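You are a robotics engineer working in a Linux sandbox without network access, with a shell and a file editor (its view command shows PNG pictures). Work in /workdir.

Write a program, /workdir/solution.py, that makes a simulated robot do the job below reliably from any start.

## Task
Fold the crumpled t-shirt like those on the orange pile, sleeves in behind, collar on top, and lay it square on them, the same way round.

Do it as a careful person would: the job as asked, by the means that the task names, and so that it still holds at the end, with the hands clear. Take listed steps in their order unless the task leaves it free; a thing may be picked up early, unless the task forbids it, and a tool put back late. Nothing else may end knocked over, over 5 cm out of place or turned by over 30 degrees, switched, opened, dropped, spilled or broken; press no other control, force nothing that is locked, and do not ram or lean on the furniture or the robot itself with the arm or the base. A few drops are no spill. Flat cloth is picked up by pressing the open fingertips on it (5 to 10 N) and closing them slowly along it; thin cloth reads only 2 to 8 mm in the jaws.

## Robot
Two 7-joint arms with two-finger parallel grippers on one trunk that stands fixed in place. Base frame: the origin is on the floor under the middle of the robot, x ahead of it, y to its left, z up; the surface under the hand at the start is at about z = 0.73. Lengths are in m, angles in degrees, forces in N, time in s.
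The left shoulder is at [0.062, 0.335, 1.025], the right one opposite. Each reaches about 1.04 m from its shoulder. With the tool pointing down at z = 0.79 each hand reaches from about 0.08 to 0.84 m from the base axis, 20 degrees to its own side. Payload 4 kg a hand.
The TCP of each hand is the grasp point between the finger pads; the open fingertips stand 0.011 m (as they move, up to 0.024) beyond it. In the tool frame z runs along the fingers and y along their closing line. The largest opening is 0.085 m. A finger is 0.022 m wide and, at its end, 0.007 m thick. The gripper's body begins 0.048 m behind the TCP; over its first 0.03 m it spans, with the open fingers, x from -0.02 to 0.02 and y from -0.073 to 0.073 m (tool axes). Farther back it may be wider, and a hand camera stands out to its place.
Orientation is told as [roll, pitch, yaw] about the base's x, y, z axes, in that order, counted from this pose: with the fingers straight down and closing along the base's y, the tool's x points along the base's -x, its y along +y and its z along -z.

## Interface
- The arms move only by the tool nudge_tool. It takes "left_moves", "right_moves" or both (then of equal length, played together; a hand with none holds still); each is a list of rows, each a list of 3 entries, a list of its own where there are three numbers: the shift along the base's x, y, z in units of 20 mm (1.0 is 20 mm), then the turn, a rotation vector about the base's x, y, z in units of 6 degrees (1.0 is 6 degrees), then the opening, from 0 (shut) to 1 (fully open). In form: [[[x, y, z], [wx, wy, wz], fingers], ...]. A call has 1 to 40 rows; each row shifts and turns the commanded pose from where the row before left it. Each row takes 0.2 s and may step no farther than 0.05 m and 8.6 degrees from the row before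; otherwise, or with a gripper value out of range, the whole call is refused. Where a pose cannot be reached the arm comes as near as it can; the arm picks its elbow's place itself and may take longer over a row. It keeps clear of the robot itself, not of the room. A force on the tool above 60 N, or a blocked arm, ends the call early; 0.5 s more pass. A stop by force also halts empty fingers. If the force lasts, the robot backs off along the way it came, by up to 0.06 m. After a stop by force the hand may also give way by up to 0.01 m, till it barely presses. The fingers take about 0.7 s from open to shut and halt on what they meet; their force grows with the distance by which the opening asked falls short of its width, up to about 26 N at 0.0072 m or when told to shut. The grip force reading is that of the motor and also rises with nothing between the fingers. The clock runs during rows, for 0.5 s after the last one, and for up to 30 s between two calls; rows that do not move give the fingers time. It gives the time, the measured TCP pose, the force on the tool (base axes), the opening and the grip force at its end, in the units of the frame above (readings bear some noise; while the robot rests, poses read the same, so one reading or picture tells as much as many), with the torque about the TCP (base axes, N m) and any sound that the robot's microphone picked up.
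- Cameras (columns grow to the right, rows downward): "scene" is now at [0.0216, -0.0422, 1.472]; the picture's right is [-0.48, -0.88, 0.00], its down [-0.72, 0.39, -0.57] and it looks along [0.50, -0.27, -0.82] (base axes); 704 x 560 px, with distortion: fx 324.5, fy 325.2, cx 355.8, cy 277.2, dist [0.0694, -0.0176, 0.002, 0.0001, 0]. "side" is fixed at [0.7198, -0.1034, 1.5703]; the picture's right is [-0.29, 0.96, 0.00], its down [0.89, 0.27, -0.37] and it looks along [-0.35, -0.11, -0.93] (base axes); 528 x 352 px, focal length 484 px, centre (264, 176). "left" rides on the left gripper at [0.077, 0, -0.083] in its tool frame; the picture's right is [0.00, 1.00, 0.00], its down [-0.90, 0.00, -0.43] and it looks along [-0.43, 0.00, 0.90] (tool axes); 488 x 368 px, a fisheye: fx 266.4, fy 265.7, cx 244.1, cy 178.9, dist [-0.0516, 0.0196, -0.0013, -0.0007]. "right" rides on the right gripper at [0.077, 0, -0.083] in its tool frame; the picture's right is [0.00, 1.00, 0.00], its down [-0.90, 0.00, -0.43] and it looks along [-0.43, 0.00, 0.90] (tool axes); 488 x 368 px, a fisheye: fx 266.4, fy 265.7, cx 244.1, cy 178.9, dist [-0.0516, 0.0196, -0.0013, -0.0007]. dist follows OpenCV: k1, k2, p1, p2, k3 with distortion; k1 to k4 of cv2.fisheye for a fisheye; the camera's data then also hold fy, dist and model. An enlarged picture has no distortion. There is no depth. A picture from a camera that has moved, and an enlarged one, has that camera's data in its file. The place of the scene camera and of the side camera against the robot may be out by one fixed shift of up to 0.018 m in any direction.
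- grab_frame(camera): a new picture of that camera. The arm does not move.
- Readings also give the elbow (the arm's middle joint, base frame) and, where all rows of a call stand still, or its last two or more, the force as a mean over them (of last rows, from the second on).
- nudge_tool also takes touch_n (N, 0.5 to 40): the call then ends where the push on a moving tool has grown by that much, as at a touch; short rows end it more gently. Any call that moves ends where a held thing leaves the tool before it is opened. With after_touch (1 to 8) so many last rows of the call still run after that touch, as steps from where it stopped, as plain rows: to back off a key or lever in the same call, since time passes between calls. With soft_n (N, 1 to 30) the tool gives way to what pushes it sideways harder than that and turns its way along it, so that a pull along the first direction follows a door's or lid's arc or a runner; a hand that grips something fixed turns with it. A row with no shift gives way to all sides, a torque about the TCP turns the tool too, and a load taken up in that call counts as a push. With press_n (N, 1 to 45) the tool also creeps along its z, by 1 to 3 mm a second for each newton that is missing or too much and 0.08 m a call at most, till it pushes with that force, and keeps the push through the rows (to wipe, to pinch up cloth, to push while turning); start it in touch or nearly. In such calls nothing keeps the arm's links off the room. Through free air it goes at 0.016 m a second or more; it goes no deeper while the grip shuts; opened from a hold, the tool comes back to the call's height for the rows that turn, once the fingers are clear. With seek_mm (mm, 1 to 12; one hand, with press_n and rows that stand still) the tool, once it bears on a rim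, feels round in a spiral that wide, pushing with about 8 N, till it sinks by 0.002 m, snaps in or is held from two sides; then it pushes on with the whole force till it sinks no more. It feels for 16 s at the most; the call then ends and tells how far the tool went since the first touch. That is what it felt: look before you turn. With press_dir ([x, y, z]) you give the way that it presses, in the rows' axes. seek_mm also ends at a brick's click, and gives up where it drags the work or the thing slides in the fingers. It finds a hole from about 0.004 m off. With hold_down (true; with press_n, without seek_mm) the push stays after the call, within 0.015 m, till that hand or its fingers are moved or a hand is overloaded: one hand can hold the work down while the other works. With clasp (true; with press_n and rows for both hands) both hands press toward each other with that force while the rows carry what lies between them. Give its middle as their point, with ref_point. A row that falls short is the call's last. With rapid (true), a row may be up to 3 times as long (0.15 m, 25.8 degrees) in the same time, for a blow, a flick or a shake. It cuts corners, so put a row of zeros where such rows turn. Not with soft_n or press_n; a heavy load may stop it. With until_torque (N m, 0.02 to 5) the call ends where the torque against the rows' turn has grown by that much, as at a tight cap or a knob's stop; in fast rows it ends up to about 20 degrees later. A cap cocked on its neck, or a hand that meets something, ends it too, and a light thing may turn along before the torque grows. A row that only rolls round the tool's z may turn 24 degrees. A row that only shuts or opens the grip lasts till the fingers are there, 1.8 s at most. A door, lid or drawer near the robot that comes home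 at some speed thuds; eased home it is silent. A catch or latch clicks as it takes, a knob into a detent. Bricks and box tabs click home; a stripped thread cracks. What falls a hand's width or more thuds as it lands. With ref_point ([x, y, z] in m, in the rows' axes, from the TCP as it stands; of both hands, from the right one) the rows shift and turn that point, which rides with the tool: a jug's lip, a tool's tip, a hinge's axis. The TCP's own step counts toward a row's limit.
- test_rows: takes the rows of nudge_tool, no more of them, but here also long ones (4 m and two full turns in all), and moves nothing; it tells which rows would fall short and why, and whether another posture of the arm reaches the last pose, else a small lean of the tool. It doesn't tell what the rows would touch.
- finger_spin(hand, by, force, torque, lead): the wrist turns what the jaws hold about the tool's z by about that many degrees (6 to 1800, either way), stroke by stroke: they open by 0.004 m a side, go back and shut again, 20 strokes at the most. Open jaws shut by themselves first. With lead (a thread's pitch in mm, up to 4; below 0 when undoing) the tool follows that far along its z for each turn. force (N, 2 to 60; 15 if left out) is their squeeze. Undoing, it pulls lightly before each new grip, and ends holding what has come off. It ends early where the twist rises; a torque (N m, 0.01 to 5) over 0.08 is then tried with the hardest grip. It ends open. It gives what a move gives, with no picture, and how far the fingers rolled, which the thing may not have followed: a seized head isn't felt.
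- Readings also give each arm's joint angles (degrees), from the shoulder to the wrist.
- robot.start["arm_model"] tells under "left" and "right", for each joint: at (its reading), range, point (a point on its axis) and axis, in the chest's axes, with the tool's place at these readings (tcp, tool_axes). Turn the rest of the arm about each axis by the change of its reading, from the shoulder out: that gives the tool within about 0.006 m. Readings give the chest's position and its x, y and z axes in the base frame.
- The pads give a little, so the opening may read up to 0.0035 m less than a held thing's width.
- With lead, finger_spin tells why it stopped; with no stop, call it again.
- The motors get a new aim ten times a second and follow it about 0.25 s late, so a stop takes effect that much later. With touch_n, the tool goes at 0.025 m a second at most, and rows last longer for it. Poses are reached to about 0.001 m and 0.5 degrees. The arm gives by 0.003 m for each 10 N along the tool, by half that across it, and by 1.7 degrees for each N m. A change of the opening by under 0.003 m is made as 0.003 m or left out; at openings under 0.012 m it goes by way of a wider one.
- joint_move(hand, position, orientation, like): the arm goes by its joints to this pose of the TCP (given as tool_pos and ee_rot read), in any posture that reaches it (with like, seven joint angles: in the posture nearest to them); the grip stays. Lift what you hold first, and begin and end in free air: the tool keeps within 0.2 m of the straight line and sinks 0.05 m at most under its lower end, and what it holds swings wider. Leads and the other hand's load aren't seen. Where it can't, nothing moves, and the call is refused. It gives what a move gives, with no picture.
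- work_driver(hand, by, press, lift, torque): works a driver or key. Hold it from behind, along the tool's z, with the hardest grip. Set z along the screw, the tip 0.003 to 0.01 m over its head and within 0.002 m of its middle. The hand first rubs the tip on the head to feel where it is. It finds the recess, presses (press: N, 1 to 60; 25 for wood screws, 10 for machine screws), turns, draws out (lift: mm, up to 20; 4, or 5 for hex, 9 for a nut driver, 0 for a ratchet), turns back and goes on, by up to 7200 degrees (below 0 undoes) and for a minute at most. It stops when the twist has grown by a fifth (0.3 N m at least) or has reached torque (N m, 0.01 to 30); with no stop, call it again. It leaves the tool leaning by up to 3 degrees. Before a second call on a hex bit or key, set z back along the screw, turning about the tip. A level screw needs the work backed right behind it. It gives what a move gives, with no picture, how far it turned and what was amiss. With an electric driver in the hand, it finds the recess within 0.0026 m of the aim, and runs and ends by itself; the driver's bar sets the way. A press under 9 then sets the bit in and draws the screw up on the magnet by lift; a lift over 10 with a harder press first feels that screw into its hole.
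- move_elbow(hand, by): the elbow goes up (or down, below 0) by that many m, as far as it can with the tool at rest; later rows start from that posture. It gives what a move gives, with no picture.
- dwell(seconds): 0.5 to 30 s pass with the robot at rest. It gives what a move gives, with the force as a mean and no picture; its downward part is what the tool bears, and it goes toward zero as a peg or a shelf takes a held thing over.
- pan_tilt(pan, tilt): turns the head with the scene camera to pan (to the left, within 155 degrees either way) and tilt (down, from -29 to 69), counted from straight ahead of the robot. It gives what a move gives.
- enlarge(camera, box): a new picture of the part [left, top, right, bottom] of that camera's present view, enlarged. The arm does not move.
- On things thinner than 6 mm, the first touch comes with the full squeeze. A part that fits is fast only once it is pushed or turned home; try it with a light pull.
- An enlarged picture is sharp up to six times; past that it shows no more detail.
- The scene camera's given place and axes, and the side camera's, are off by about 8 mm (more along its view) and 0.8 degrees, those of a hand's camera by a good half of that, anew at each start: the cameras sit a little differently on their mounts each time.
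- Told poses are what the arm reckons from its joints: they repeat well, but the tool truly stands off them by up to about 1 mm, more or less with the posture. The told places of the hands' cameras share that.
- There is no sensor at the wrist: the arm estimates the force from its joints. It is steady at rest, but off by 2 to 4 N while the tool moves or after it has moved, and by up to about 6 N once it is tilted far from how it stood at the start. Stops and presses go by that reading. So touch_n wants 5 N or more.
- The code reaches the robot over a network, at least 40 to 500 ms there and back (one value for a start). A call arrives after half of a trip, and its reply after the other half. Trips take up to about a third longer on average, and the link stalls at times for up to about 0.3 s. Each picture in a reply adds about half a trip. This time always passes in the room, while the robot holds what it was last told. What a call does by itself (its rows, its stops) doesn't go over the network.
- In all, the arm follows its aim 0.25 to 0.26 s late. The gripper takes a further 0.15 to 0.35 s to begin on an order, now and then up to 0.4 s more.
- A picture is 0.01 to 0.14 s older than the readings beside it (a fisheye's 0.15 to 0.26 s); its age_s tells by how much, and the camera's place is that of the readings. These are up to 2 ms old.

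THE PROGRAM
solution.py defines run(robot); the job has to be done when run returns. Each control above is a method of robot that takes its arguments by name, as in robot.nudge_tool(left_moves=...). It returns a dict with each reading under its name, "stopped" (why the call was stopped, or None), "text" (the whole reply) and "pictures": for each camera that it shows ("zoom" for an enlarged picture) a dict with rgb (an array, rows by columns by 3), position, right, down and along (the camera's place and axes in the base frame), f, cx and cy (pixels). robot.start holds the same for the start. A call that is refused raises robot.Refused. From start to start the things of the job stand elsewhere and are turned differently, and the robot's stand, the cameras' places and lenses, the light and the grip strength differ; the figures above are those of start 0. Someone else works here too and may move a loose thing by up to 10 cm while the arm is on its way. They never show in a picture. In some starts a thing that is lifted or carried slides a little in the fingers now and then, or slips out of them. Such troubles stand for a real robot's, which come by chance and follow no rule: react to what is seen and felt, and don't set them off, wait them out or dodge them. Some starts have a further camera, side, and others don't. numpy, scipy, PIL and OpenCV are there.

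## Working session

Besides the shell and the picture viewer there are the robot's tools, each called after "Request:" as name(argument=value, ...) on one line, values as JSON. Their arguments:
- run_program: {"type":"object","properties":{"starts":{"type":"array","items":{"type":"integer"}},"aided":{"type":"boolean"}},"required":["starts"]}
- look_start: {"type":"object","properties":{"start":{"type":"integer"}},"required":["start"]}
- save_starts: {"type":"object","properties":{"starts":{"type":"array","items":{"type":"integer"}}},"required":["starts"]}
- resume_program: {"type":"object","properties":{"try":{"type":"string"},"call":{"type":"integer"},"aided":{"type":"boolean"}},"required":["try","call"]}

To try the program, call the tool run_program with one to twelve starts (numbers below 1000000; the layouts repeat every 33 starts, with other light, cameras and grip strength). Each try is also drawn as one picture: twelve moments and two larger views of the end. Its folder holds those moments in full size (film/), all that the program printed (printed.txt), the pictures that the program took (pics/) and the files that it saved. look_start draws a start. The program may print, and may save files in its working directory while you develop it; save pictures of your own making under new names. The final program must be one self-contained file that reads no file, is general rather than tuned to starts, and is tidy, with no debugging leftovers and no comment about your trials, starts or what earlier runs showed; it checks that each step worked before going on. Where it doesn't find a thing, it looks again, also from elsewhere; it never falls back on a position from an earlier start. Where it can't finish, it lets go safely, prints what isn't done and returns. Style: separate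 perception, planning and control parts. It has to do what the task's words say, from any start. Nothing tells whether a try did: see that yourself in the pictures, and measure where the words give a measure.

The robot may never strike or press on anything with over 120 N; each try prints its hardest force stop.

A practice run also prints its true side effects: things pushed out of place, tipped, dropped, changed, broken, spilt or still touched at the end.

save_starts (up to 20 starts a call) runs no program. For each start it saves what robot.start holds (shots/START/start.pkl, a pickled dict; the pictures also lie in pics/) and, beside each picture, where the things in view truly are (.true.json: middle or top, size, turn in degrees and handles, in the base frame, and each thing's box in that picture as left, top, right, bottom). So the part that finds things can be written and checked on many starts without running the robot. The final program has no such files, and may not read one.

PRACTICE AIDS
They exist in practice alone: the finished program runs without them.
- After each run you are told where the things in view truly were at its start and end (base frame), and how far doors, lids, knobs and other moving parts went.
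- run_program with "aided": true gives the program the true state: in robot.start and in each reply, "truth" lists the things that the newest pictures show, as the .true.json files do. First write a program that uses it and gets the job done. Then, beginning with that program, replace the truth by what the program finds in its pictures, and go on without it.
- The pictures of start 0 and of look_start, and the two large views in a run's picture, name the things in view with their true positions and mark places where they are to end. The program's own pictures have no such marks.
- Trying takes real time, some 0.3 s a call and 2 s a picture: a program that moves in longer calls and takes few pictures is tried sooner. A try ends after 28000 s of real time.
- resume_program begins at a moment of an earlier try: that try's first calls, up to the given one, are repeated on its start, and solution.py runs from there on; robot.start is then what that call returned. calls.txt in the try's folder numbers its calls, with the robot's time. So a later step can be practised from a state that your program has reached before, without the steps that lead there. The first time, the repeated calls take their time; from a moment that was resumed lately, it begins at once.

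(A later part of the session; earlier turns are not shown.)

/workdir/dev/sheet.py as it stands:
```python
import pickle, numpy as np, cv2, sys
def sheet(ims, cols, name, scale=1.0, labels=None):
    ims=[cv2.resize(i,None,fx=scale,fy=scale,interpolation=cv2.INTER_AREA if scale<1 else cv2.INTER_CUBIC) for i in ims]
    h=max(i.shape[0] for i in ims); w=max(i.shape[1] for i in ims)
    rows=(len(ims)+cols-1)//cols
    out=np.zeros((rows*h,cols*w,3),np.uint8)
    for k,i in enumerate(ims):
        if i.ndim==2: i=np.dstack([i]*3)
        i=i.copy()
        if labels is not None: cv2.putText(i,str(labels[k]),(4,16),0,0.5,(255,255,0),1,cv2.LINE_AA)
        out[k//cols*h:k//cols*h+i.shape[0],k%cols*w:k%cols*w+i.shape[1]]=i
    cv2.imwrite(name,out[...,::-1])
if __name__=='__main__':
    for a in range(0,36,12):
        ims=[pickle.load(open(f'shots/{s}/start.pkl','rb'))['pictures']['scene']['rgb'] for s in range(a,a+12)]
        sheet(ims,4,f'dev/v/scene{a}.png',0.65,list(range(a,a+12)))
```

```bash
cd /workdir && cmp solution.py dev/final_048.py && echo same && ls runs | tail -15 && python3 dev/judge.py 048 300 6
```

```text
same
047_start435
047_start455
047_start458
048_start406
048_start496
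048_start497
048_start500
048_start503
048_start506
048_start509
048_start512
048_start513
048_start515
048_start519
048_start523
406 beyond pile far -1 near -4 left -5 right 2 | size [176 148] turn -2 sticks out 6 print off middle 2
496 beyond pile far 2 near -9 left 2 right 3 | size [172 152] turn -4 sticks out 9 print off middle -7
497 beyond pile far -4 near 4 left 5 right -0 | size [177 161] turn -0 sticks out 4 print off middle 2
500 beyond pile far -3 near 3 left 1 right -6 | size [174 153] turn -2 sticks out 5 print off middle 2
503 beyond pile far 1 near -0 left 2 right 6 | size [174 155] turn -2 sticks out 12 print off middle -2
506 beyond pile far 1 near 5 left 4 right 9 | size [176 161] turn -6 sticks out 8 print off middle 5
509 beyond pile far 1 near 7 left 7 right 7 | size [184 160] turn -0 sticks out 11 print off middle -4
512 beyond pile far 3 near 2 left 7 right 9 | size [176 163] turn -3 sticks out 10 print off middle 5
513 beyond pile far 3 near -7 left 1 right 6 | size [175 156] turn -4 sticks out 8 print off middle -2
515 beyond pile far -2 near 3 left 2 right 7 | size [174 161] turn -2 sticks out 8 print off middle 0
519 beyond pile far -10 near 2 left -1 right 1 | size [169 155] turn -1 sticks out 5 print off middle 5
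523 beyond pile far 4 near -4 left 3 right 1 | size [181 156] turn -2 sticks out 5 print off middle -6
```

View /workdir/dev/v/a.png

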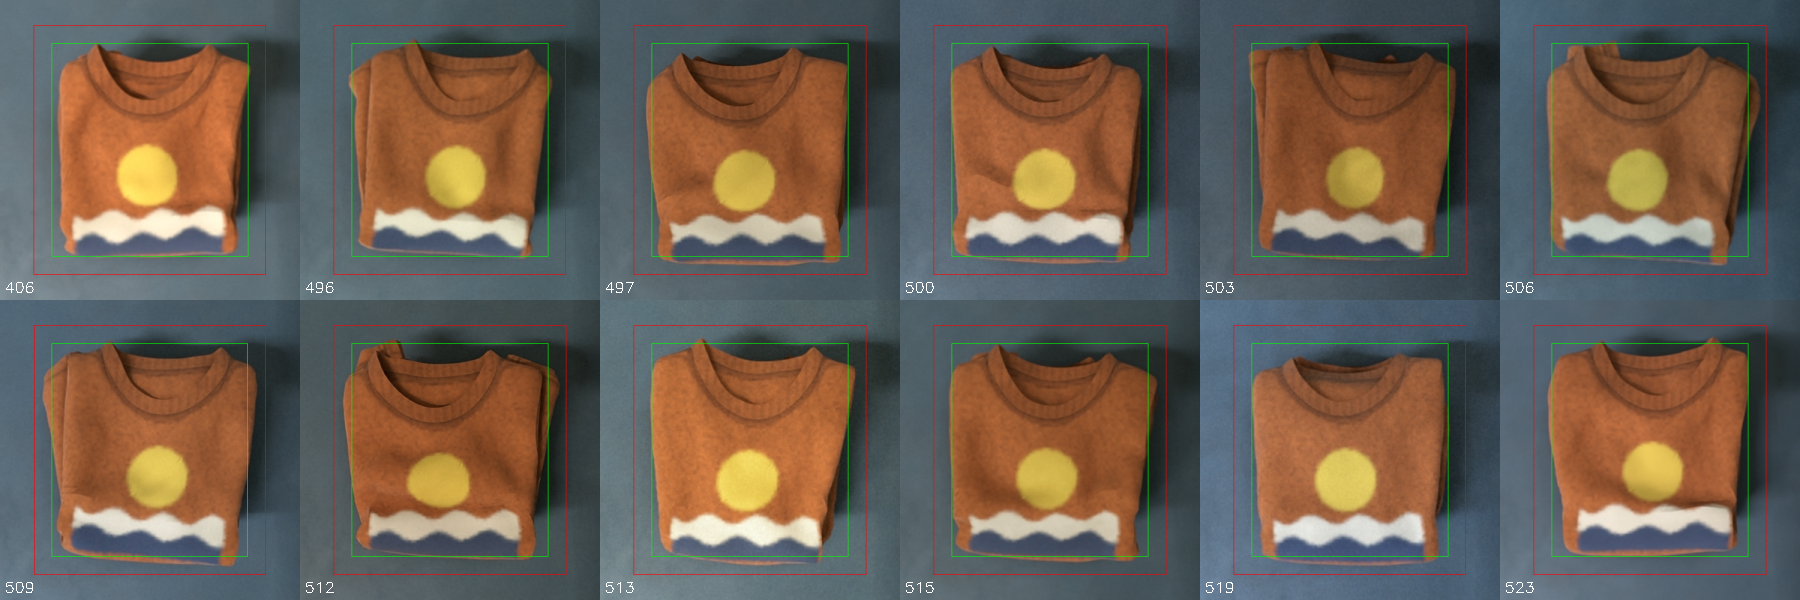

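```bash
cd /workdir && for s in 406 496 497 500 503 506 509 512 513 515 519 523; do echo "== $s"; cat runs/048_start$s/printed.txt; done; ls runs/048_start519; cat dev/judge.py; wc solution.py
```

```text
== 406
The shirt lies folded on the pile.
== 496
The shirt lies folded on the pile.
== 497
The shirt lies folded on the pile.
== 500
The shirt lies folded on the pile.
== 503
The shirt lies folded on the pile.
== 506
The shirt lies folded on the pile.
== 509
The shirt lies folded on the pile.
== 512
The shirt lies folded on the pile.
== 513
Trying again, as the left hand misses the shirt's lowest tip.
The shirt lies folded on the pile.
== 515
The shirt lies folded on the pile.
== 519
The shirt lies folded on the pile.
== 523
The shirt lies folded on the pile.
calls.txt
film
film.png
pics
printed.txt
solution.py
# judge.py run [size cols]: last look of final-build runs against the true pile outline
import sys,glob,cv2,json,numpy as np
sys.path.insert(0,'/workdir/dev')
from sheet import sheet
src=open('/workdir/dev/fin.py').read(); exec(src[:src.index('def load')])
def pic(f):
    d=json.load(open(f[:-3]+'json')); d['rgb']=cv2.imread(f)[...,::-1]; return d
size=int(sys.argv[2]) if len(sys.argv)>2 else 320; ims=[]
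for d in sorted(glob.glob(f'/workdir/runs/{sys.argv[1]}_*')):
    s=d.split('start')[1]; c=L[int(s)%33]; num=lambda f:int(f.split('/')[-1].split('_')[0])
    zs=sorted(glob.glob(d+'/pics/*zoom.png'),key=num); zn={num(f) for f in zs}
    rs=[f for f in sorted(glob.glob(d+'/pics/*right.png'),key=num) if num(f) and num(f)+1 not in zn]
    sights=[]
    for f in rs[:5]:
        su=[x for x in map(sun_on,garments(Plan(View(pic(f)),c,0.15,0.79))) if x]
        if su: x=min(su,key=lambda x:length(x.centre-c)); sights.append((x.plan.view.picture,x.plan.view.project(x.ray[1])))
    place,mount,mis=locate_and_calibrate(sights,at_height(c,0.79))
    p=Plan(View(pic(zs[-1]),mount),c,0.125,0.797,0.0005); g=max(garments(p),key=lambda g:g.area); uv=g.points-c
    k=packet_of(g,0.0,0.8); pf=print_frame(g); im=p.rgb.copy()
    for m,col in ((0,(0,255,0)),(0.015,(255,0,0))):
        a,b=p.cells(c+[0.089+m,0.0815+m]),p.cells(c-[0.089+m,0.0815+m]); cv2.rectangle(im,(int(a[1]),int(a[0])),(int(b[1]),int(b[0])),col,1)
    print(s,'beyond pile far %.0f near %.0f left %.0f right %.0f'%tuple(1000*np.array([uv[:,0].max()-.089,-uv[:,0].min()-.089,uv[:,1].max()-.0815,-uv[:,1].min()-.0815])),
          '| size',(k.size*1000).round().astype(int),f'turn {k.frame.angle:.0f} sticks out {k.bulge*1000:.0f} print off middle {k.frame.local(pf.origin)[1]*1000:.0f}')
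    im=cv2.resize(im,(size,size),interpolation=cv2.INTER_AREA); cv2.putText(im,s,(4,size-8),0,0.5,(255,255,255),1); ims.append(im)
sheet(ims,int(sys.argv[3]) if len(sys.argv)>3 else 4,'/workdir/dev/v/a.png',1)
 1384  8277 69699 solution.py
```

View /workdir/runs/048_start519/film.png

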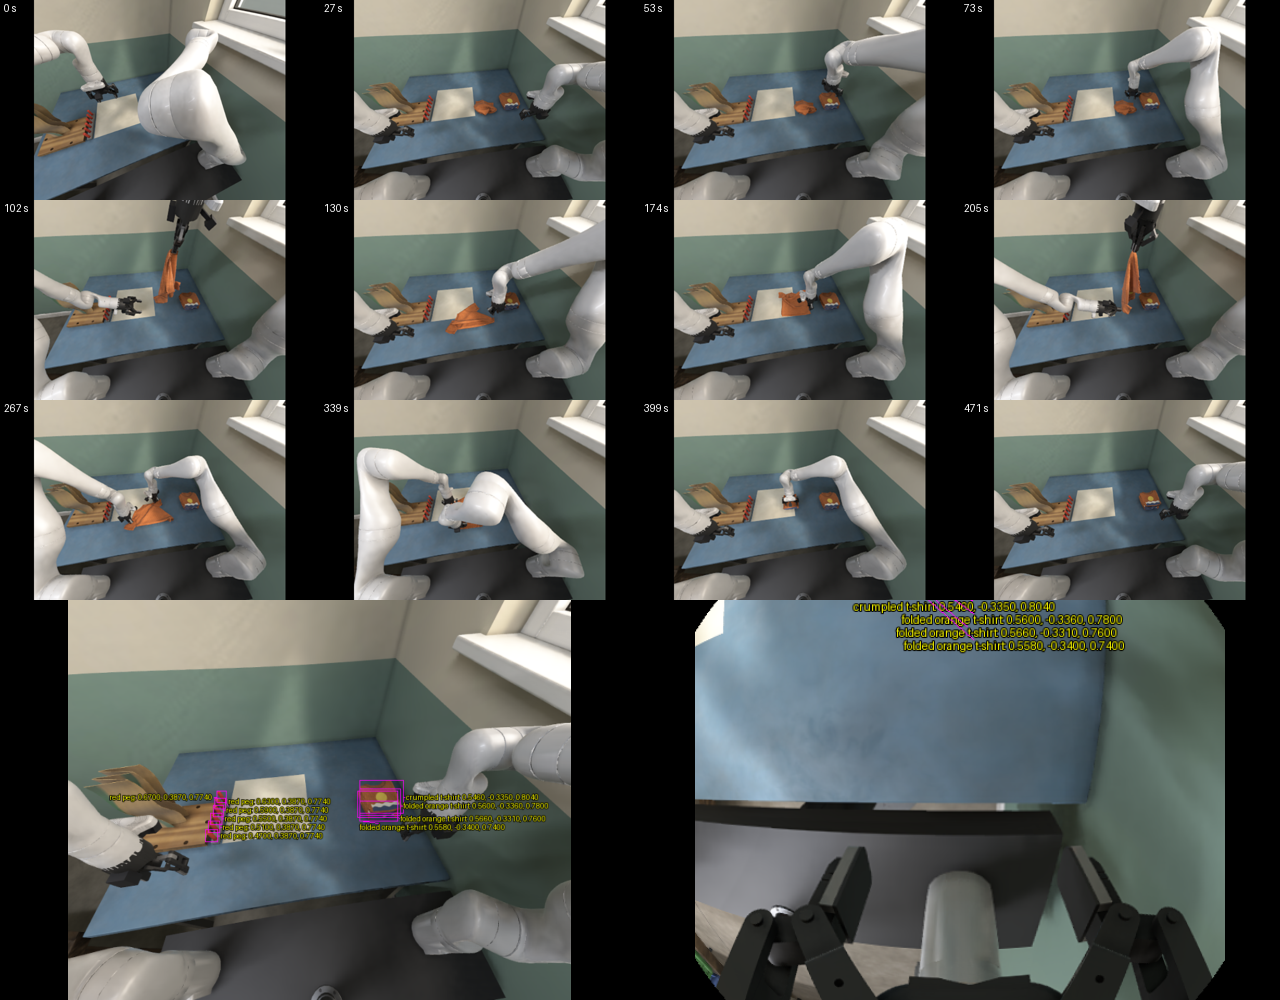

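View /workdir/runs/048_start513/film.png

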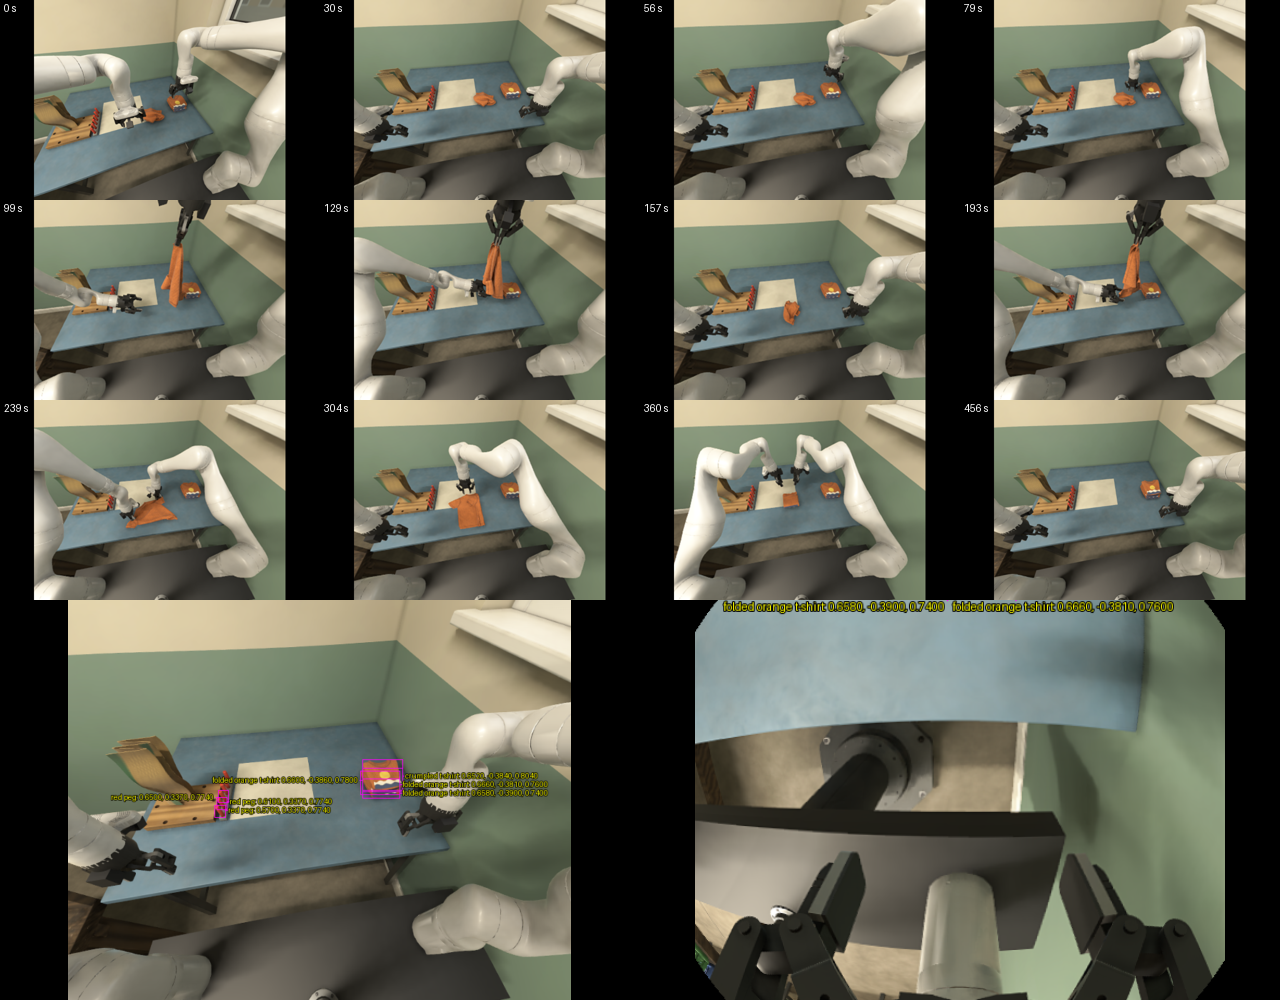

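```bash
cd /workdir && cat solution.py | sed -n 1,700p
```

```text
"""Folds a crumpled t-shirt and lays it square on a pile of folded ones.

The shirt is spread by hanging it from two ends and then from its shoulders. Lying on its face, it has both sides and
then its lower half folded onto its back. The packet is spun round, lifted by its fold and laid face up on the pile.
Each step starts from a fresh look, and one that miscarries is done again. Lengths are in m, angles in degrees.
"""
from dataclasses import dataclass, replace
from enum import IntEnum
from functools import cache, cached_property

import cv2
import numpy as np
from scipy import ndimage
from scipy.optimize import least_squares
from scipy.spatial.transform import Rotation

SIDE = {"left": 1, "right": -1}
HANDS = tuple(SIDE)
SHOULDER = {"left": np.array([0.062, 0.335, 1.025]), "right": np.array([0.062, -0.335, 1.025])}
TABLE_Z = 0.73          # nominal; the fingertips feel the true height at every pinch
TIP = 0.024             # the shut fingertips stand this far beyond the TCP
UPPER_ARM, FOREARM = 0.421, 0.314
WRIST = 0.31            # from the TCP back to the wrist's centre
WRIST_REACH = 0.705     # from the shoulder to the wrist, with the elbow still bent
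JAW = 0.085             # largest opening
CAMERA_IN_TOOL = np.array([0.077, 0.0, -0.083])

# Half the outline of the flat shirt: u from the hem to the collar, v from its middle line to the side.
PATTERN = np.array([(0.0, 0.0), (0.0, 0.127), (0.197, 0.130), (0.187, 0.168), (0.252, 0.204), (0.292, 0.148),
                    (0.310, 0.104), (0.339, 0.043), (0.329, 0.02), (0.328, 0.0)])
HEM_CORNER, ARMPIT, CUFF_LOW, CUFF_HIGH = PATTERN[1:5]
CUFF_MIDDLE = 0.4 * CUFF_LOW + 0.6 * CUFF_HIGH
CUFF_WIDTH = float(np.linalg.norm(CUFF_HIGH - CUFF_LOW))
FLAT_AREA = 2 * cv2.contourArea(PATTERN.astype(np.float32))


def unit(degrees):
    return np.array([np.cos(np.radians(degrees)), np.sin(np.radians(degrees))])


def heading(vector):
    return float(np.degrees(np.arctan2(vector[1], vector[0])))


def wrap(degrees, period=360.0):
    return (degrees + period / 2) % period - period / 2


def length(vector):
    return float(np.linalg.norm(vector))


def cross(a, b):
    return a[..., 0] * b[..., 1] - a[..., 1] * b[..., 0]


def at_height(xy, z):
    return np.array([xy[0], xy[1], z])


@dataclass(frozen=True)
class Frame:
    """Plane coordinates: u runs along `angle`, v to the left of it."""
    origin: np.ndarray
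    angle: float

    @property
    def axes(self):
        return np.array([unit(self.angle), unit(self.angle + 90)])

    def world(self, uv):
        return self.origin + np.asarray(uv, float) @ self.axes

    def local(self, xy):
        return (np.asarray(xy, float) - self.origin) @ self.axes.T


# ---------------------------------------------------------------- perception: pictures

class View:
    """A picture with its camera. `mount` is a shift and a turn that correct its pose, in its own axes."""

    def __init__(self, picture, mount=(0.0,) * 6):
        self.picture = picture
        self.rgb = np.ascontiguousarray(picture["rgb"], np.uint8)
        told = np.array([picture["right"], picture["down"], picture["along"]], float)
        self.axes = Rotation.from_rotvec(mount[3:]).as_matrix() @ told
        self.position = np.asarray(picture["position"], float) + np.asarray(mount[:3]) @ told

    def project(self, points):
        """Pixels at which points of the base frame are seen."""
        x, y, z = np.moveaxis((np.asarray(points, float) - self.position) @ self.axes.T, -1, 0)
        lens = self.picture
        if lens.get("model") == "fisheye":
            radius = np.maximum(np.hypot(x, y), 1e-9)
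            theta = np.arctan2(radius, z)
            scale = theta * np.polyval([*lens["dist"][::-1], 1.0], theta ** 2) / radius
            a, b = x * scale, y * scale
        else:
            a, b = (np.clip(c / np.maximum(z, 1e-3), -1.8, 1.8) for c in (x, y))
            if lens.get("dist") is not None:
                k1, k2, p1, p2, k3 = lens["dist"]
                r2 = a * a + b * b
                scale = np.polyval([k3, k2, k1, 1.0], r2)
                a, b = (a * scale + 2 * p1 * a * b + p2 * (r2 + 2 * a * a),
                        b * scale + 2 * p2 * a * b + p1 * (r2 + 2 * b * b))
        return np.stack([a * lens["f"] + lens["cx"], b * lens.get("fy", lens["f"]) + lens["cy"]], -1)

    def box_round(self, points):
        """The part of the picture that holds these points, for `enlarge`."""
        pixels = self.project(points)
        size = np.array(self.rgb.shape[1::-1])
        low, high = np.clip(pixels.min(0), 0, size - 16), np.clip(pixels.max(0), 16, size)
        return [int(low[0]), int(low[1]), int(high[0]), int(high[1])]

    def shifted(self, xy, z_from, z_to):
        """Where a point that seems to lie at xy on one level lies if it is on another."""
        scale = (self.position[2] - z_to) / (self.position[2] - z_from)
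        return self.position[:2] + (np.asarray(xy) - self.position[:2]) * scale


class Plan:
    """A view redrawn to scale on a plane: by default the level one at height z, x upward and y to the left."""

    def __init__(self, view, centre, reach, z=TABLE_Z, cell=0.001, plane=None):
        self.view, self.z, self.cell = view, z, cell
        self.plane = np.array([[0, 0, z], [1, 0, 0], [0, 1, 0]] if plane is None else plane, float)
        self.corner = np.asarray(centre[:2], float) + reach
        count = int(round(2 * reach / cell))
        self.grid = self.world(np.stack(np.mgrid[:count, :count], -1))
        pixels = view.project(self.in_space(self.grid)).astype(np.float32) - 0.5
        self.rgb = cv2.remap(view.rgb, pixels[..., 0], pixels[..., 1], cv2.INTER_LINEAR)
        self.seen = self.rgb.any(-1)
        logs = np.log(cv2.GaussianBlur(self.rgb.astype(np.float32), (0, 0), 0.8) + 4)
        self.red = logs[..., 0] - logs[..., 1]
        self.yellow = logs[..., 1] - logs[..., 2]
        self.light = logs[..., 0]

    def in_space(self, xy):
        return self.plane[0] + np.asarray(xy) @ self.plane[1:]

    def world(self, cells):
        return self.corner - np.asarray(cells) * self.cell

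    def cells(self, xy):
        return (self.corner - np.asarray(xy)) / self.cell

    def sample(self, layer, xy):
        rows_columns = np.moveaxis(self.cells(xy), -1, 0)
        return ndimage.map_coordinates(np.asarray(layer, np.float32), rows_columns, order=1, mode="nearest")

    def disc(self, radius):
        size = 2 * int(round(radius / self.cell)) + 1
        return cv2.getStructuringElement(cv2.MORPH_ELLIPSE, (size, size))

    def opened(self, mask, radius):
        return cv2.morphologyEx(mask.astype(np.uint8), cv2.MORPH_OPEN, self.disc(radius)) > 0

    def patches(self, mask, least_area):
        labels, count = ndimage.label(mask)
        areas = np.bincount(labels.ravel(), minlength=count + 1) * self.cell ** 2
        return [Patch(self, labels == k) for k in range(1, count + 1) if areas[k] >= least_area]


class Patch:
    """A connected region of a plan."""

    def __init__(self, plan, mask):
        self.plan, self.mask = plan, mask
        self.points = plan.world(np.argwhere(mask))
        self.centre = self.points.mean(0)
        self.area = len(self.points) * plan.cell ** 2

    @property
    def ray(self):
        """The line of sight to its centre, as two points."""
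        return np.array([self.plan.view.position, self.plan.in_space(self.centre)])

    def farthest(self, xy):
        return self.points[np.linalg.norm(self.points - xy, axis=1).argmax()]

    @cached_property
    def depth(self):
        """For each cell, how far inside the border it is; below zero outside."""
        inside, outside = ndimage.distance_transform_edt(self.mask), ndimage.distance_transform_edt(~self.mask)
        return (np.where(self.mask, inside - 0.5, 0.5 - outside) * self.plan.cell).astype(np.float32)

    def outline(self, spacing=0.001):
        """The border, counterclockwise and evenly spaced."""
        contours, _ = cv2.findContours(self.mask.astype(np.uint8), cv2.RETR_EXTERNAL, cv2.CHAIN_APPROX_NONE)
        ring = self.plan.world(max(contours, key=len)[:, 0, ::-1])
        ring = ndimage.gaussian_filter1d(ring, 1.5, axis=0, mode="wrap")
        ahead = np.roll(ring, -1, 0)
        if np.sum(ring[:, 0] * ahead[:, 1] - ring[:, 1] * ahead[:, 0]) < 0:
            ring = ring[::-1]
        ring = np.vstack([ring, ring[:1]])
        run = np.r_[0, np.cumsum(np.linalg.norm(np.diff(ring, axis=0), axis=1))]
        stations = np.arange(0, run[-1], spacing)
        return np.stack([np.interp(stations, run, ring[:, k]) for k in (0, 1)], -1)


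# ---------------------------------------------------------------- perception: things

def is_warm(plan):
    """Orange or yellow, also where the picture is overexposed."""
    return (plan.red + plan.yellow > 0.55) | ((plan.rgb[..., 0] > 245) & (plan.yellow > 0.28))


def garments(plan, leave_out=False, least_area=0.005):
    """The orange garments in a plan, with their print filled in."""
    warm = is_warm(plan) & (plan.red < 1.2 * plan.yellow + 0.3) & np.logical_not(leave_out)
    orange = warm & (plan.red > 0.38)
    found = plan.patches(ndimage.binary_fill_holes(plan.opened(warm, 0.002)), least_area)
    return [patch for patch in found if orange[patch.mask].mean() > 0.35]


def sun_on(garment):
    """The yellow disc of the print, if it shows."""
    plan = garment.plan
    yellow = (garment.mask & (plan.red < 0.5 * np.median(plan.red[garment.mask]))
              & (plan.yellow > 0.55 * np.median(plan.yellow[garment.mask])))
    discs = plan.patches(plan.opened(yellow, 0.005), 0.0002)
    return max(discs, key=lambda disc: disc.area) if discs else None


def collar_heading(garment):
    """Which way the collar lies from the print: the sun stands over the waves. None unless both show."""
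    sun = sun_on(garment)
    if sun is None:
        return None
    rays = np.array([unit(angle) for angle in range(0, 360, 5)])
    waves = sum(garment.plan.sample(~is_warm(garment.plan), sun.centre + radius * rays)
                for radius in (0.035, 0.04, 0.045, 0.05))
    return heading(-waves @ rays) if waves.sum() > 15 else None


def print_frame(garment):
    """A frame on the sun of the print, with u toward the collar."""
    return Frame(sun_on(garment).centre, collar_heading(garment))


@dataclass(frozen=True)
class Packet:
    """A folded shirt: a frame in its middle with u toward the collar, its length and width, and its top's height.
    `bulge` is how far anything sticks out at its sides."""
    garment: Patch
    frame: Frame
    size: np.ndarray
    top: float
    bulge: float = 0.0

    def corner(self, along, across):
        return self.frame.world(self.size / 2 * [along, across])

    def distance(self, xy):
        return np.linalg.norm(np.maximum(np.abs(self.frame.local(xy)) - self.size / 2, 0), axis=-1)

    @property
    def is_tidy(self):
        """Whether the cloth fills its box, with nothing sticking out."""
        hull = cv2.contourArea(cv2.convexHull(self.garment.outline().astype(np.float32)))
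        return self.bulge < 0.015 and hull > 0.87 * self.size.prod() and self.garment.area > 0.84 * hull


def borders(garment, frame, stations):
    """The v of the right and of the left border at each station along u."""
    across = np.arange(-0.25, 0.25, 0.001)
    inside = garment.plan.sample(garment.mask, frame.world(np.stack(np.meshgrid(stations, across), -1))) > 0.5
    return np.array([across[inside.argmax(0)], across[-1 - inside[::-1].argmax(0)]])


def packet_of(garment, rough_angle, top):
    """The box of a folded garment, along its line of symmetry."""
    ring, turns = garment.outline(), np.arange(10.0, 171.0, 10.0)
    sine = np.sin(np.radians(turns))

    def lopsidedness(angle):
        excess = np.max(ring @ unit(angle + turns), 0) - np.max(ring @ unit(angle - turns), 0)
        return np.sum(np.abs(excess - sine * (excess @ sine) / (sine @ sine)))

    boxed = min(rough_angle + np.arange(-44, 45, 2), key=lambda a: np.ptp(Frame(0, a).local(ring), axis=0).prod())
    frame = Frame(garment.centre, float(min(boxed + np.arange(-10, 10.1, 0.5), key=lopsidedness)))
    (near, right), (far, left) = frame.local(ring).min(0), frame.local(ring).max(0)
    sides = np.median(borders(garment, frame, np.linspace(near + 0.02, far - 0.035, 30)), axis=1)
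    return Packet(garment, Frame(frame.world([(near + far) / 2, sides.mean()]), frame.angle),
                  np.array([far - near, sides[1] - sides[0]]), top, max(sides[0] - right, left - sides[1]))


def creasing(garment):
    """How steep the steepest shading is on the plain cloth round a garment's print."""
    plan, uv = garment.plan, print_frame(garment).local(garment.plan.grid)
    plain = garment.mask & (plan.red > 0.8 * np.median(plan.red[garment.mask]))
    chest = ndimage.binary_erosion(plain, plan.disc(0.004)) & np.all(np.abs(uv) < [0.047, 0.055], axis=-1)
    slope = ndimage.gaussian_gradient_magnitude(plan.light, 0.0015 / plan.cell) / plan.cell
    return float(np.percentile(slope[chest], 99)) if chest.any() else np.inf


@dataclass(frozen=True)
class Lie:
    """How a shirt lies on the pile. `frame` is on its print, and `goal` is where that ought to be."""
    frame: Frame
    goal: Frame
    misfit: float       # the farthest that a corner is from its place
    creases: float      # as a share of what may pass
    flaw: float         # likewise, the worst of misfit, creases, overhang and what sticks out of the packet


def goal_of(garment, pile):
    """Where a shirt's print belongs: over that of the one below, but as far aside as evens out an overhang."""
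    below = print_frame(pile.garment)
    across = (garment.points - sun_on(garment).centre) @ below.axes[1]
    even = below.local(pile.frame.origin)[1] - (across.min() + across.max()) / 2
    play = max(pile.size[1] + 0.014 - np.ptp(across), 0) / 2
    aside = np.clip(0, even - play, even + play)
    return Frame(below.world((0, np.clip(aside, -0.01, 0.01))), below.angle)


def lie_of(garment, pile):
    frame, goal = print_frame(garment), goal_of(garment, pile)
    corners = np.array([pile.corner(end, side) for end in (-1, 1) for side in (-1, 1)])
    misfit = np.linalg.norm(frame.world(goal.local(corners)) - corners, axis=1).max()
    creases = (creasing(garment) - creasing(pile.garment)) / 20
    packet = packet_of(garment, frame.angle, pile.top)
    overhang, overlength = pile.distance(garment.points).max(), packet.size[0] - pile.size[0]
    flaw = max(misfit / 0.02, creases, overhang / 0.0185, packet.bulge / 0.015, overlength / 0.022)
    return Lie(frame, goal, misfit, creases, flaw)


def locate_and_calibrate(sightings, guess):
    """From (picture, pixel) pairs of one point: that point, the camera's mount and the worst misfit in pixels."""
    spread = np.array([0.003, 0.003, 0.006] + [np.radians(0.3)] * 3)

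    def misfit(x):
        seen = [View(picture, x[3:] * spread).project(x[:3]) - pixel for picture, pixel in sightings]
< truncated lines 335-379 >
... + ring[k]) / 2, edges[k], runs, float(flaw[k])))
    return found


def straight_run(border):
    """How far a border runs before it turns off."""
    for end in range(12, min(len(border), 260), 3):
        chord = border[end] - border[0]
        if np.abs(cross(border[:end] - border[0], chord)).max() > (0.002 + 0.03 * length(chord)) * length(chord):
            break
    return length(border[end] - border[0])


def stitching(plan, corner, k):
    """How much darker the cloth is where a hem's stitches would run along one edge of a corner."""
    edge, other = corner.edges[k], corner.edges[1 - k]
    inward = other - (other @ edge) * edge
    offsets = np.arange(0.005, 0.0205, 0.0005)
    spots = (corner.point + np.arange(0.006, 0.03, 0.002)[:, None, None] * edge
             + offsets[None, :, None] * inward / length(inward))
    profile = np.median(plan.sample(plan.light, spots), axis=0)
    return float(np.max(np.minimum(profile[:-12], profile[12:]) - profile[6:-6]))


def hem_corners(garment):
    """The corners that may be the hem's, the likeliest first, each with the hem as its first edge."""
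    found, rated = corners_of(garment), []
    for corner in found:
        lines = [stitching(garment.plan, corner, k) for k in (0, 1)]
        k = int(np.argmax(lines))
        hem, side = corner.edges[k], corner.edges[1 - k]
        cuff = any(length(other.point - corner.point - CUFF_WIDTH * hem) < 0.025 for other in found)
        merit = (min(lines[k] / 0.04, 2) + min(corner.runs[k], 0.1) / 0.05 + min(corner.runs[1 - k], 0.08) / 0.05
                 - corner.flaw - 4 * abs(hem @ side) - 4 * cuff)
        rated.append((merit, Corner(corner.point, np.array([hem, side]), corner.runs, corner.flaw)))
    return sorted(rated, key=lambda pair: -pair[0])


def mirrored(half):
    return np.vstack([half, half[-2:0:-1] * [1, -1]])


def along(corners, spacing=0.004):
    """Evenly spaced points on a line through some corners."""
    corners = np.asarray(corners, float)
    run = np.r_[0, np.cumsum(np.linalg.norm(np.diff(corners, axis=0), axis=1))]
    stations = np.linspace(0, run[-1], max(2, int(run[-1] / spacing) + 1))
    return np.stack([np.interp(stations, run, corners[:, k]) for k in (0, 1)], -1)


@cache
def pattern_depths():
    """How far inside the flat pattern each point of a 1 mm grid lies; the grid's middle is the pattern's origin."""
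    inside = cv2.fillPoly(np.zeros((1201, 1201), np.uint8),
                          [np.round(mirrored(PATTERN)[:, ::-1] * 1000 + 600).astype(np.int32)], 1) > 0
    return (ndimage.distance_transform_edt(inside) - ndimage.distance_transform_edt(~inside)) / 1000


def pattern_depth(uv):
    cells = np.clip(np.round(uv * 1000).astype(int) + 600, 0, 1200)
    return pattern_depths()[cells[..., 0], cells[..., 1]]


@dataclass(frozen=True)
class Layout:
    """A garment with the flat pattern laid over it. Side 1 is to the left, looking from the hem to the collar."""
    garment: Patch
    frame: Frame

    def depth(self, uv):
        return self.garment.plan.sample(self.garment.depth, self.frame.world(uv))

    def follows(self, corners, side, tolerance=0.009):
        """The share of a stretch of the pattern's border that the garment's border follows."""
        return float(np.mean(np.abs(self.depth(along(np.asarray(corners) * [1, side]))) < tolerance))

    def inside_edge(self, uv, inward, bite):
        """The point `bite` inside the garment's border, on a line through a point of the pattern's border."""
        line = np.asarray(uv) + np.arange(-0.03, 0.06, 0.001)[:, None] * inward
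        return self.frame.world(line[np.argmax(self.depth(line) > 0)] + bite * inward)

    def swung(self, side):
        """The pattern turned about the neck onto one shoulder, which may lie askew."""
        neck, angles = self.frame.world(PATTERN[-1]), self.frame.angle + np.array(sorted(range(-30, 31, 2), key=abs))
        layouts = [Layout(self.garment, Frame(Frame(neck, angle).world(-PATTERN[-1]), angle)) for angle in angles]
        return max(layouts, key=lambda layout: sum(layout.follows(PATTERN[4:], side, t) for t in (0.006, 0.012)))

    def shows_hem(self, side):
        """Whether a corner of the hem lies open, with the side seam above it."""
        return self.follows(PATTERN[:2], side, 0.014) > 0.7 and self.follows(PATTERN[1:3], side, 0.022) > 0.7

    def half_shown(self, side):
        """The share of one half's border that shows, from the hem's corner round the sleeve to the collar."""
        return self.follows(PATTERN[1:8], side, 0.014)

    def shows_sleeve(self, side):
        return self.follows(PATTERN[2:6], side, 0.014) > 0.6

    def is_flat(self, side):
        """Whether one half lies spread out from the hem to the collar, with its sleeve sticking out."""
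        sleeve = self.depth([[CUFF_MIDDLE[0], side * (ARMPIT[1] + 0.02)]])[0] > 0
        return self.shows_hem(side) and sleeve and self.follows(PATTERN[6:], side, 0.014) > 0.7

    def is_folded(self, side, crease):
        """Whether one side is folded in along a straight crease."""
        border = side * borders(self.garment, self.frame, np.linspace(0.03, 0.29, 14))[(side + 1) // 2]
        return bool(np.all(np.abs(border - crease) < 0.028))


def fit_pattern(garment):
    """Lays the pattern, collar away from the robot, where it explains most of the outline and one half fits well."""
    ring = garment.outline(0.008) - garment.centre

    def best_of(angles, centre, reach, step, tolerance):
        shifts = np.arange(-reach, reach + step / 2, step)
        places = centre + np.stack(np.meshgrid(shifts, shifts), -1).reshape(-1, 2)
        rated = []
        for angle in angles:
            depth = pattern_depth(Frame(np.zeros(2), angle).local(ring) + places[:, None]) / tolerance
            merit = np.mean(1 / (1 + depth ** 2) - 0.5 * (depth < -2), axis=1)
            layout = Layout(garment, Frame(Frame(garment.centre, angle).world(-places[merit.argmax()]), float(angle)))
            rated.append((merit.max() + 0.4 * max(map(layout.half_shown, (1, -1))), layout))
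        return max(rated, key=lambda entry: entry[0])[1]

    rough = best_of(np.arange(-72, 73, 4.0), np.array([0.17, 0.0]), 0.11, 0.008, 0.008).frame
    return best_of(rough.angle + np.arange(-4, 4.1, 0.5), rough.local(garment.centre), 0.01, 0.001, 0.005)


def tip_near(garment, xy):
    """The end of a garment that sticks out toward xy, and the way into the cloth from there."""
    ring = garment.outline()
    ring = ring[np.linalg.norm(ring - xy, axis=1) < np.linalg.norm(ring - xy, axis=1).min() + 0.04]
    tip = ring[np.linalg.norm(ring - garment.centre, axis=1).argmax()]
    inward = garment.points[np.linalg.norm(garment.points - tip, axis=1) < 0.04].mean(0) - tip
    return tip, inward / length(inward)


def lowest_tip(plan):
    """In an upright plan of a hanging garment: its lowest tip, and the middle of the cloth just above that."""
    found = garments(plan, least_area=0.002)
    if not found:
        return None
    points = max(found, key=lambda patch: patch.points[:, 0].max() + patch.area).points
    above = points[:, 0] - points[:, 0].min()
    return plan.in_space([points[above < 0.012].mean(0), points[above < 0.07].mean(0)])


def crossing(rays):
    """The point nearest to some rays, each given by two points."""
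    ways = [(b - a) / length(b - a) for a, b in rays]
    across = [np.eye(3) - np.outer(way, way) for way in ways]
    return np.linalg.solve(sum(across), sum(matrix @ a for matrix, (a, _) in zip(across, rays)))


# ---------------------------------------------------------------- planning

@dataclass(frozen=True)
class Pose:
    """A hand's goal. `lean` points where the fingers point, and its length is their angle to the plumb line."""
    position: np.ndarray
    yaw: float
    lean: np.ndarray
    opening: float

    @property
    def rotation(self):
        swing = Rotation.from_rotvec([self.lean[1], -self.lean[0], 0.0], degrees=True)
        return swing * Rotation.from_euler("z", self.yaw, degrees=True)

    @property
    def fingers(self):
        return self.rotation.apply([0.0, 0.0, -1.0])

    @property
    def tip(self):
        return self.position + TIP * self.fingers

    def toward(self, other, share):
        return Pose(self.position + (other.position - self.position) * share,
                    self.yaw + (other.yaw - self.yaw) * share,
                    self.lean + (other.lean - self.lean) * share, other.opening)

    def turn_to(self, other):
        """The turn on the way to another pose, reckoned at the pace of its fastest part."""
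        way = [self.toward(other, share).rotation for share in np.linspace(0, 1, 6)]
        return 5 * np.degrees(max((b * a.inv()).magnitude() for a, b in zip(way, way[1:])))

    def moved(self, shift):
        return replace(self, position=self.position + shift)


def lean_of(fingers):
    return np.degrees(np.arccos(np.clip(-fingers[2], -1, 1))) * unit(heading(fingers))


def easy_yaw(hand, xy):
    """The yaw that puts the last joint in the middle of its range."""
    return 180 + heading(np.asarray(xy[:2]) - SHOULDER[hand][:2])


def within_reach(hand, pose):
    """Whether the arm gets there with its elbow up and bent, and the wrist short of its stop."""
    line = pose.position - WRIST * pose.fingers - SHOULDER[hand]
    span = length(line)
    if span > WRIST_REACH:
        return False
    dip = np.arccos(np.clip((FOREARM ** 2 + span ** 2 - UPPER_ARM ** 2) / (2 * FOREARM * span), -1, 1))
    rise = np.arcsin(line[2] / span) - dip
    forearm = np.r_[np.cos(rise) * unit(heading(line)), np.sin(rise)]
    return forearm @ pose.fingers > np.cos(np.radians(106))


def tip_pose(hand, tip, yaw, opening, lean=(0.0, 0.0), give=None):
    """The pose with the fingertips at `tip`, leaning further along `give` where the wrist is out of reach."""
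    tip = np.asarray(tip, float)
    outward = tip[:2] - SHOULDER[hand][:2]
    give = outward / length(outward) if give is None else give * np.sign(give @ outward)
    for extra in range(0, 41, 2):
        pose = Pose(tip, yaw, np.asarray(lean, float) + extra * give, opening)
        pose = pose.moved(-TIP * pose.fingers)
        if within_reach(hand, pose):
            break
    return pose


def shifted(hand, pose, shift):
    """A pose with its fingertips shifted, leaning as far as it must to get there."""
    return tip_pose(hand, pose.tip + shift, pose.yaw, pose.opening, pose.lean)


def camera_pose(place, target, yaw):
    """The pose from which a hand's camera at `place` sees `target` in the part of its picture free of fingers."""
    ray = np.asarray(target, float) - place
    slant = np.degrees(np.arctan2(length(ray[:2]), -ray[2])) * unit(heading(ray))
    pose = Pose(np.zeros(3), yaw, slant - 11 * unit(yaw), 1.0)
    return pose.moved(place - pose.rotation.apply(CAMERA_IN_TOOL * [-1, 1, -1]))


@dataclass(frozen=True)
class Spot:
    """Where and how a hand pinches cloth: the jaws close across `yaw`, so the hand can only give way along it."""
    xy: np.ndarray
    yaw: float
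    lean: tuple = (0.0, 0.0)
    opening: float = 0.42
    z: float = TABLE_Z

    def pose(self, hand, above):
        return tip_pose(hand, at_height(self.xy, self.z + above), self.yaw, self.opening, self.lean, unit(self.yaw))


def nearest_yaw(hand, xy, yaw):
    """Of the two yaws with the same closing line, the one that twists the wrist less."""
    middle = easy_yaw(hand, xy)
    return middle + wrap(yaw - middle, 180)


def end_spot(garment, near):
    """A hold on the end of a garment that sticks out toward a place."""
    tip, inward = tip_near(garment, near)
    return Spot(tip + 0.018 * inward, nearest_yaw("right", tip, heading(inward) + 90))


def hanging_spot(layout, last_end):
    """Where to lift a shirt that isn't spread: best by the hem's corner on its wearer's right, else by any end."""
    garment, frame = layout.garment, layout.frame
    side = -1 if sun_on(garment) is None else 1
    corners = [corner for merit, corner in hem_corners(garment) if merit > 2]
    if garment.area > 0.7 * FLAT_AREA:
        corners.sort(key=lambda corner: side * cross(*corner.edges) < 0)
    halves = [half for half in (side, -side) if layout.half_shown(half) > 0.85]
    if layout.shows_hem(1) and layout.shows_hem(-1):
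        point, hem, seam = frame.world(HEM_CORNER * [1, side]), -side * frame.axes[1], frame.axes[0]
    elif corners and last_end is None:
        point, (hem, seam) = corners[0].point, corners[0].edges
    elif halves:
        return end_spot(garment, frame.world(HEM_CORNER * [1, halves[0]]))
    else:
        return end_spot(garment, garment.farthest(garment.centre) if last_end is None else last_end)
    return Spot(point + 0.02 * seam + 0.013 * hem, nearest_yaw("right", point, heading(hem)))


def shoulder_hold(layout, side, again):
    """The outermost good hold on a shoulder that lies open, as (place, its u and v on the pattern); or None.
    A sleeve that stayed twisted the time before is left to dangle."""
    layout = layout.swung(side)
    for width in (0.095,) if again and not layout.shows_sleeve(side) else (0.14, 0.12, 0.1):
        edge = [(np.interp(v, PATTERN[7:3:-1, 1], PATTERN[7:3:-1, 0]), v) for v in (0.045, width, width + 0.015)]
        if layout.follows(edge, side, 0.016) > 0.9:
            uv = np.array([edge[1][0], side * width])
            return layout.inside_edge(uv, np.array([-1.0, 0]), 0.012), uv - [0.03, 0]
    return None


def upper_holds(layout, again):
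    """For each hand a hold on its shoulder; where only one half shows, the other hand takes the cuff. Or None."""
    holds = {hand: shoulder_hold(layout, side, again) for hand, side in SIDE.items()}
    if not any(holds[hand] and layout.half_shown(side) > 0.62 for hand, side in SIDE.items()):
        return None
    for hand, side in SIDE.items():
        if holds[hand] is None:
            far = layout.frame.world(HEM_CORNER * [1, -side])
            tip, inward = tip_near(layout.garment, layout.garment.farthest(far))
            if layout.shows_hem(-side) or length(tip - far) < 0.36 or side * layout.frame.local(tip)[1] < 0.05:
                return None
            holds[hand] = tip + 0.014 * inward, np.array([0.225, side * 0.175])
    return holds


def choose_site(pile, front, left_limit):
    """Where the hem's middle is to lie: on free table beside the pile, as near to the robot's middle as may be."""
    right_limit = max(pile.corner(along, across)[1] for along in (-1, 1) for across in (-1, 1))
    return Frame(np.array([max(0.35, front + 0.03), min(max(0.0, right_limit + 0.28), left_limit - 0.29)]), 0.0)


def turned(point, axis, degrees):
    """A point turned about the plumb line through `axis`."""
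    return axis + Rotation.from_euler("z", degrees, degrees=True).apply(point - axis)


def pair(frame, z, span, grips):
    """Both hands holding cloth, `span` apart on a frame's v axis. `grips` has each one's yaw and lean in the frame."""
```

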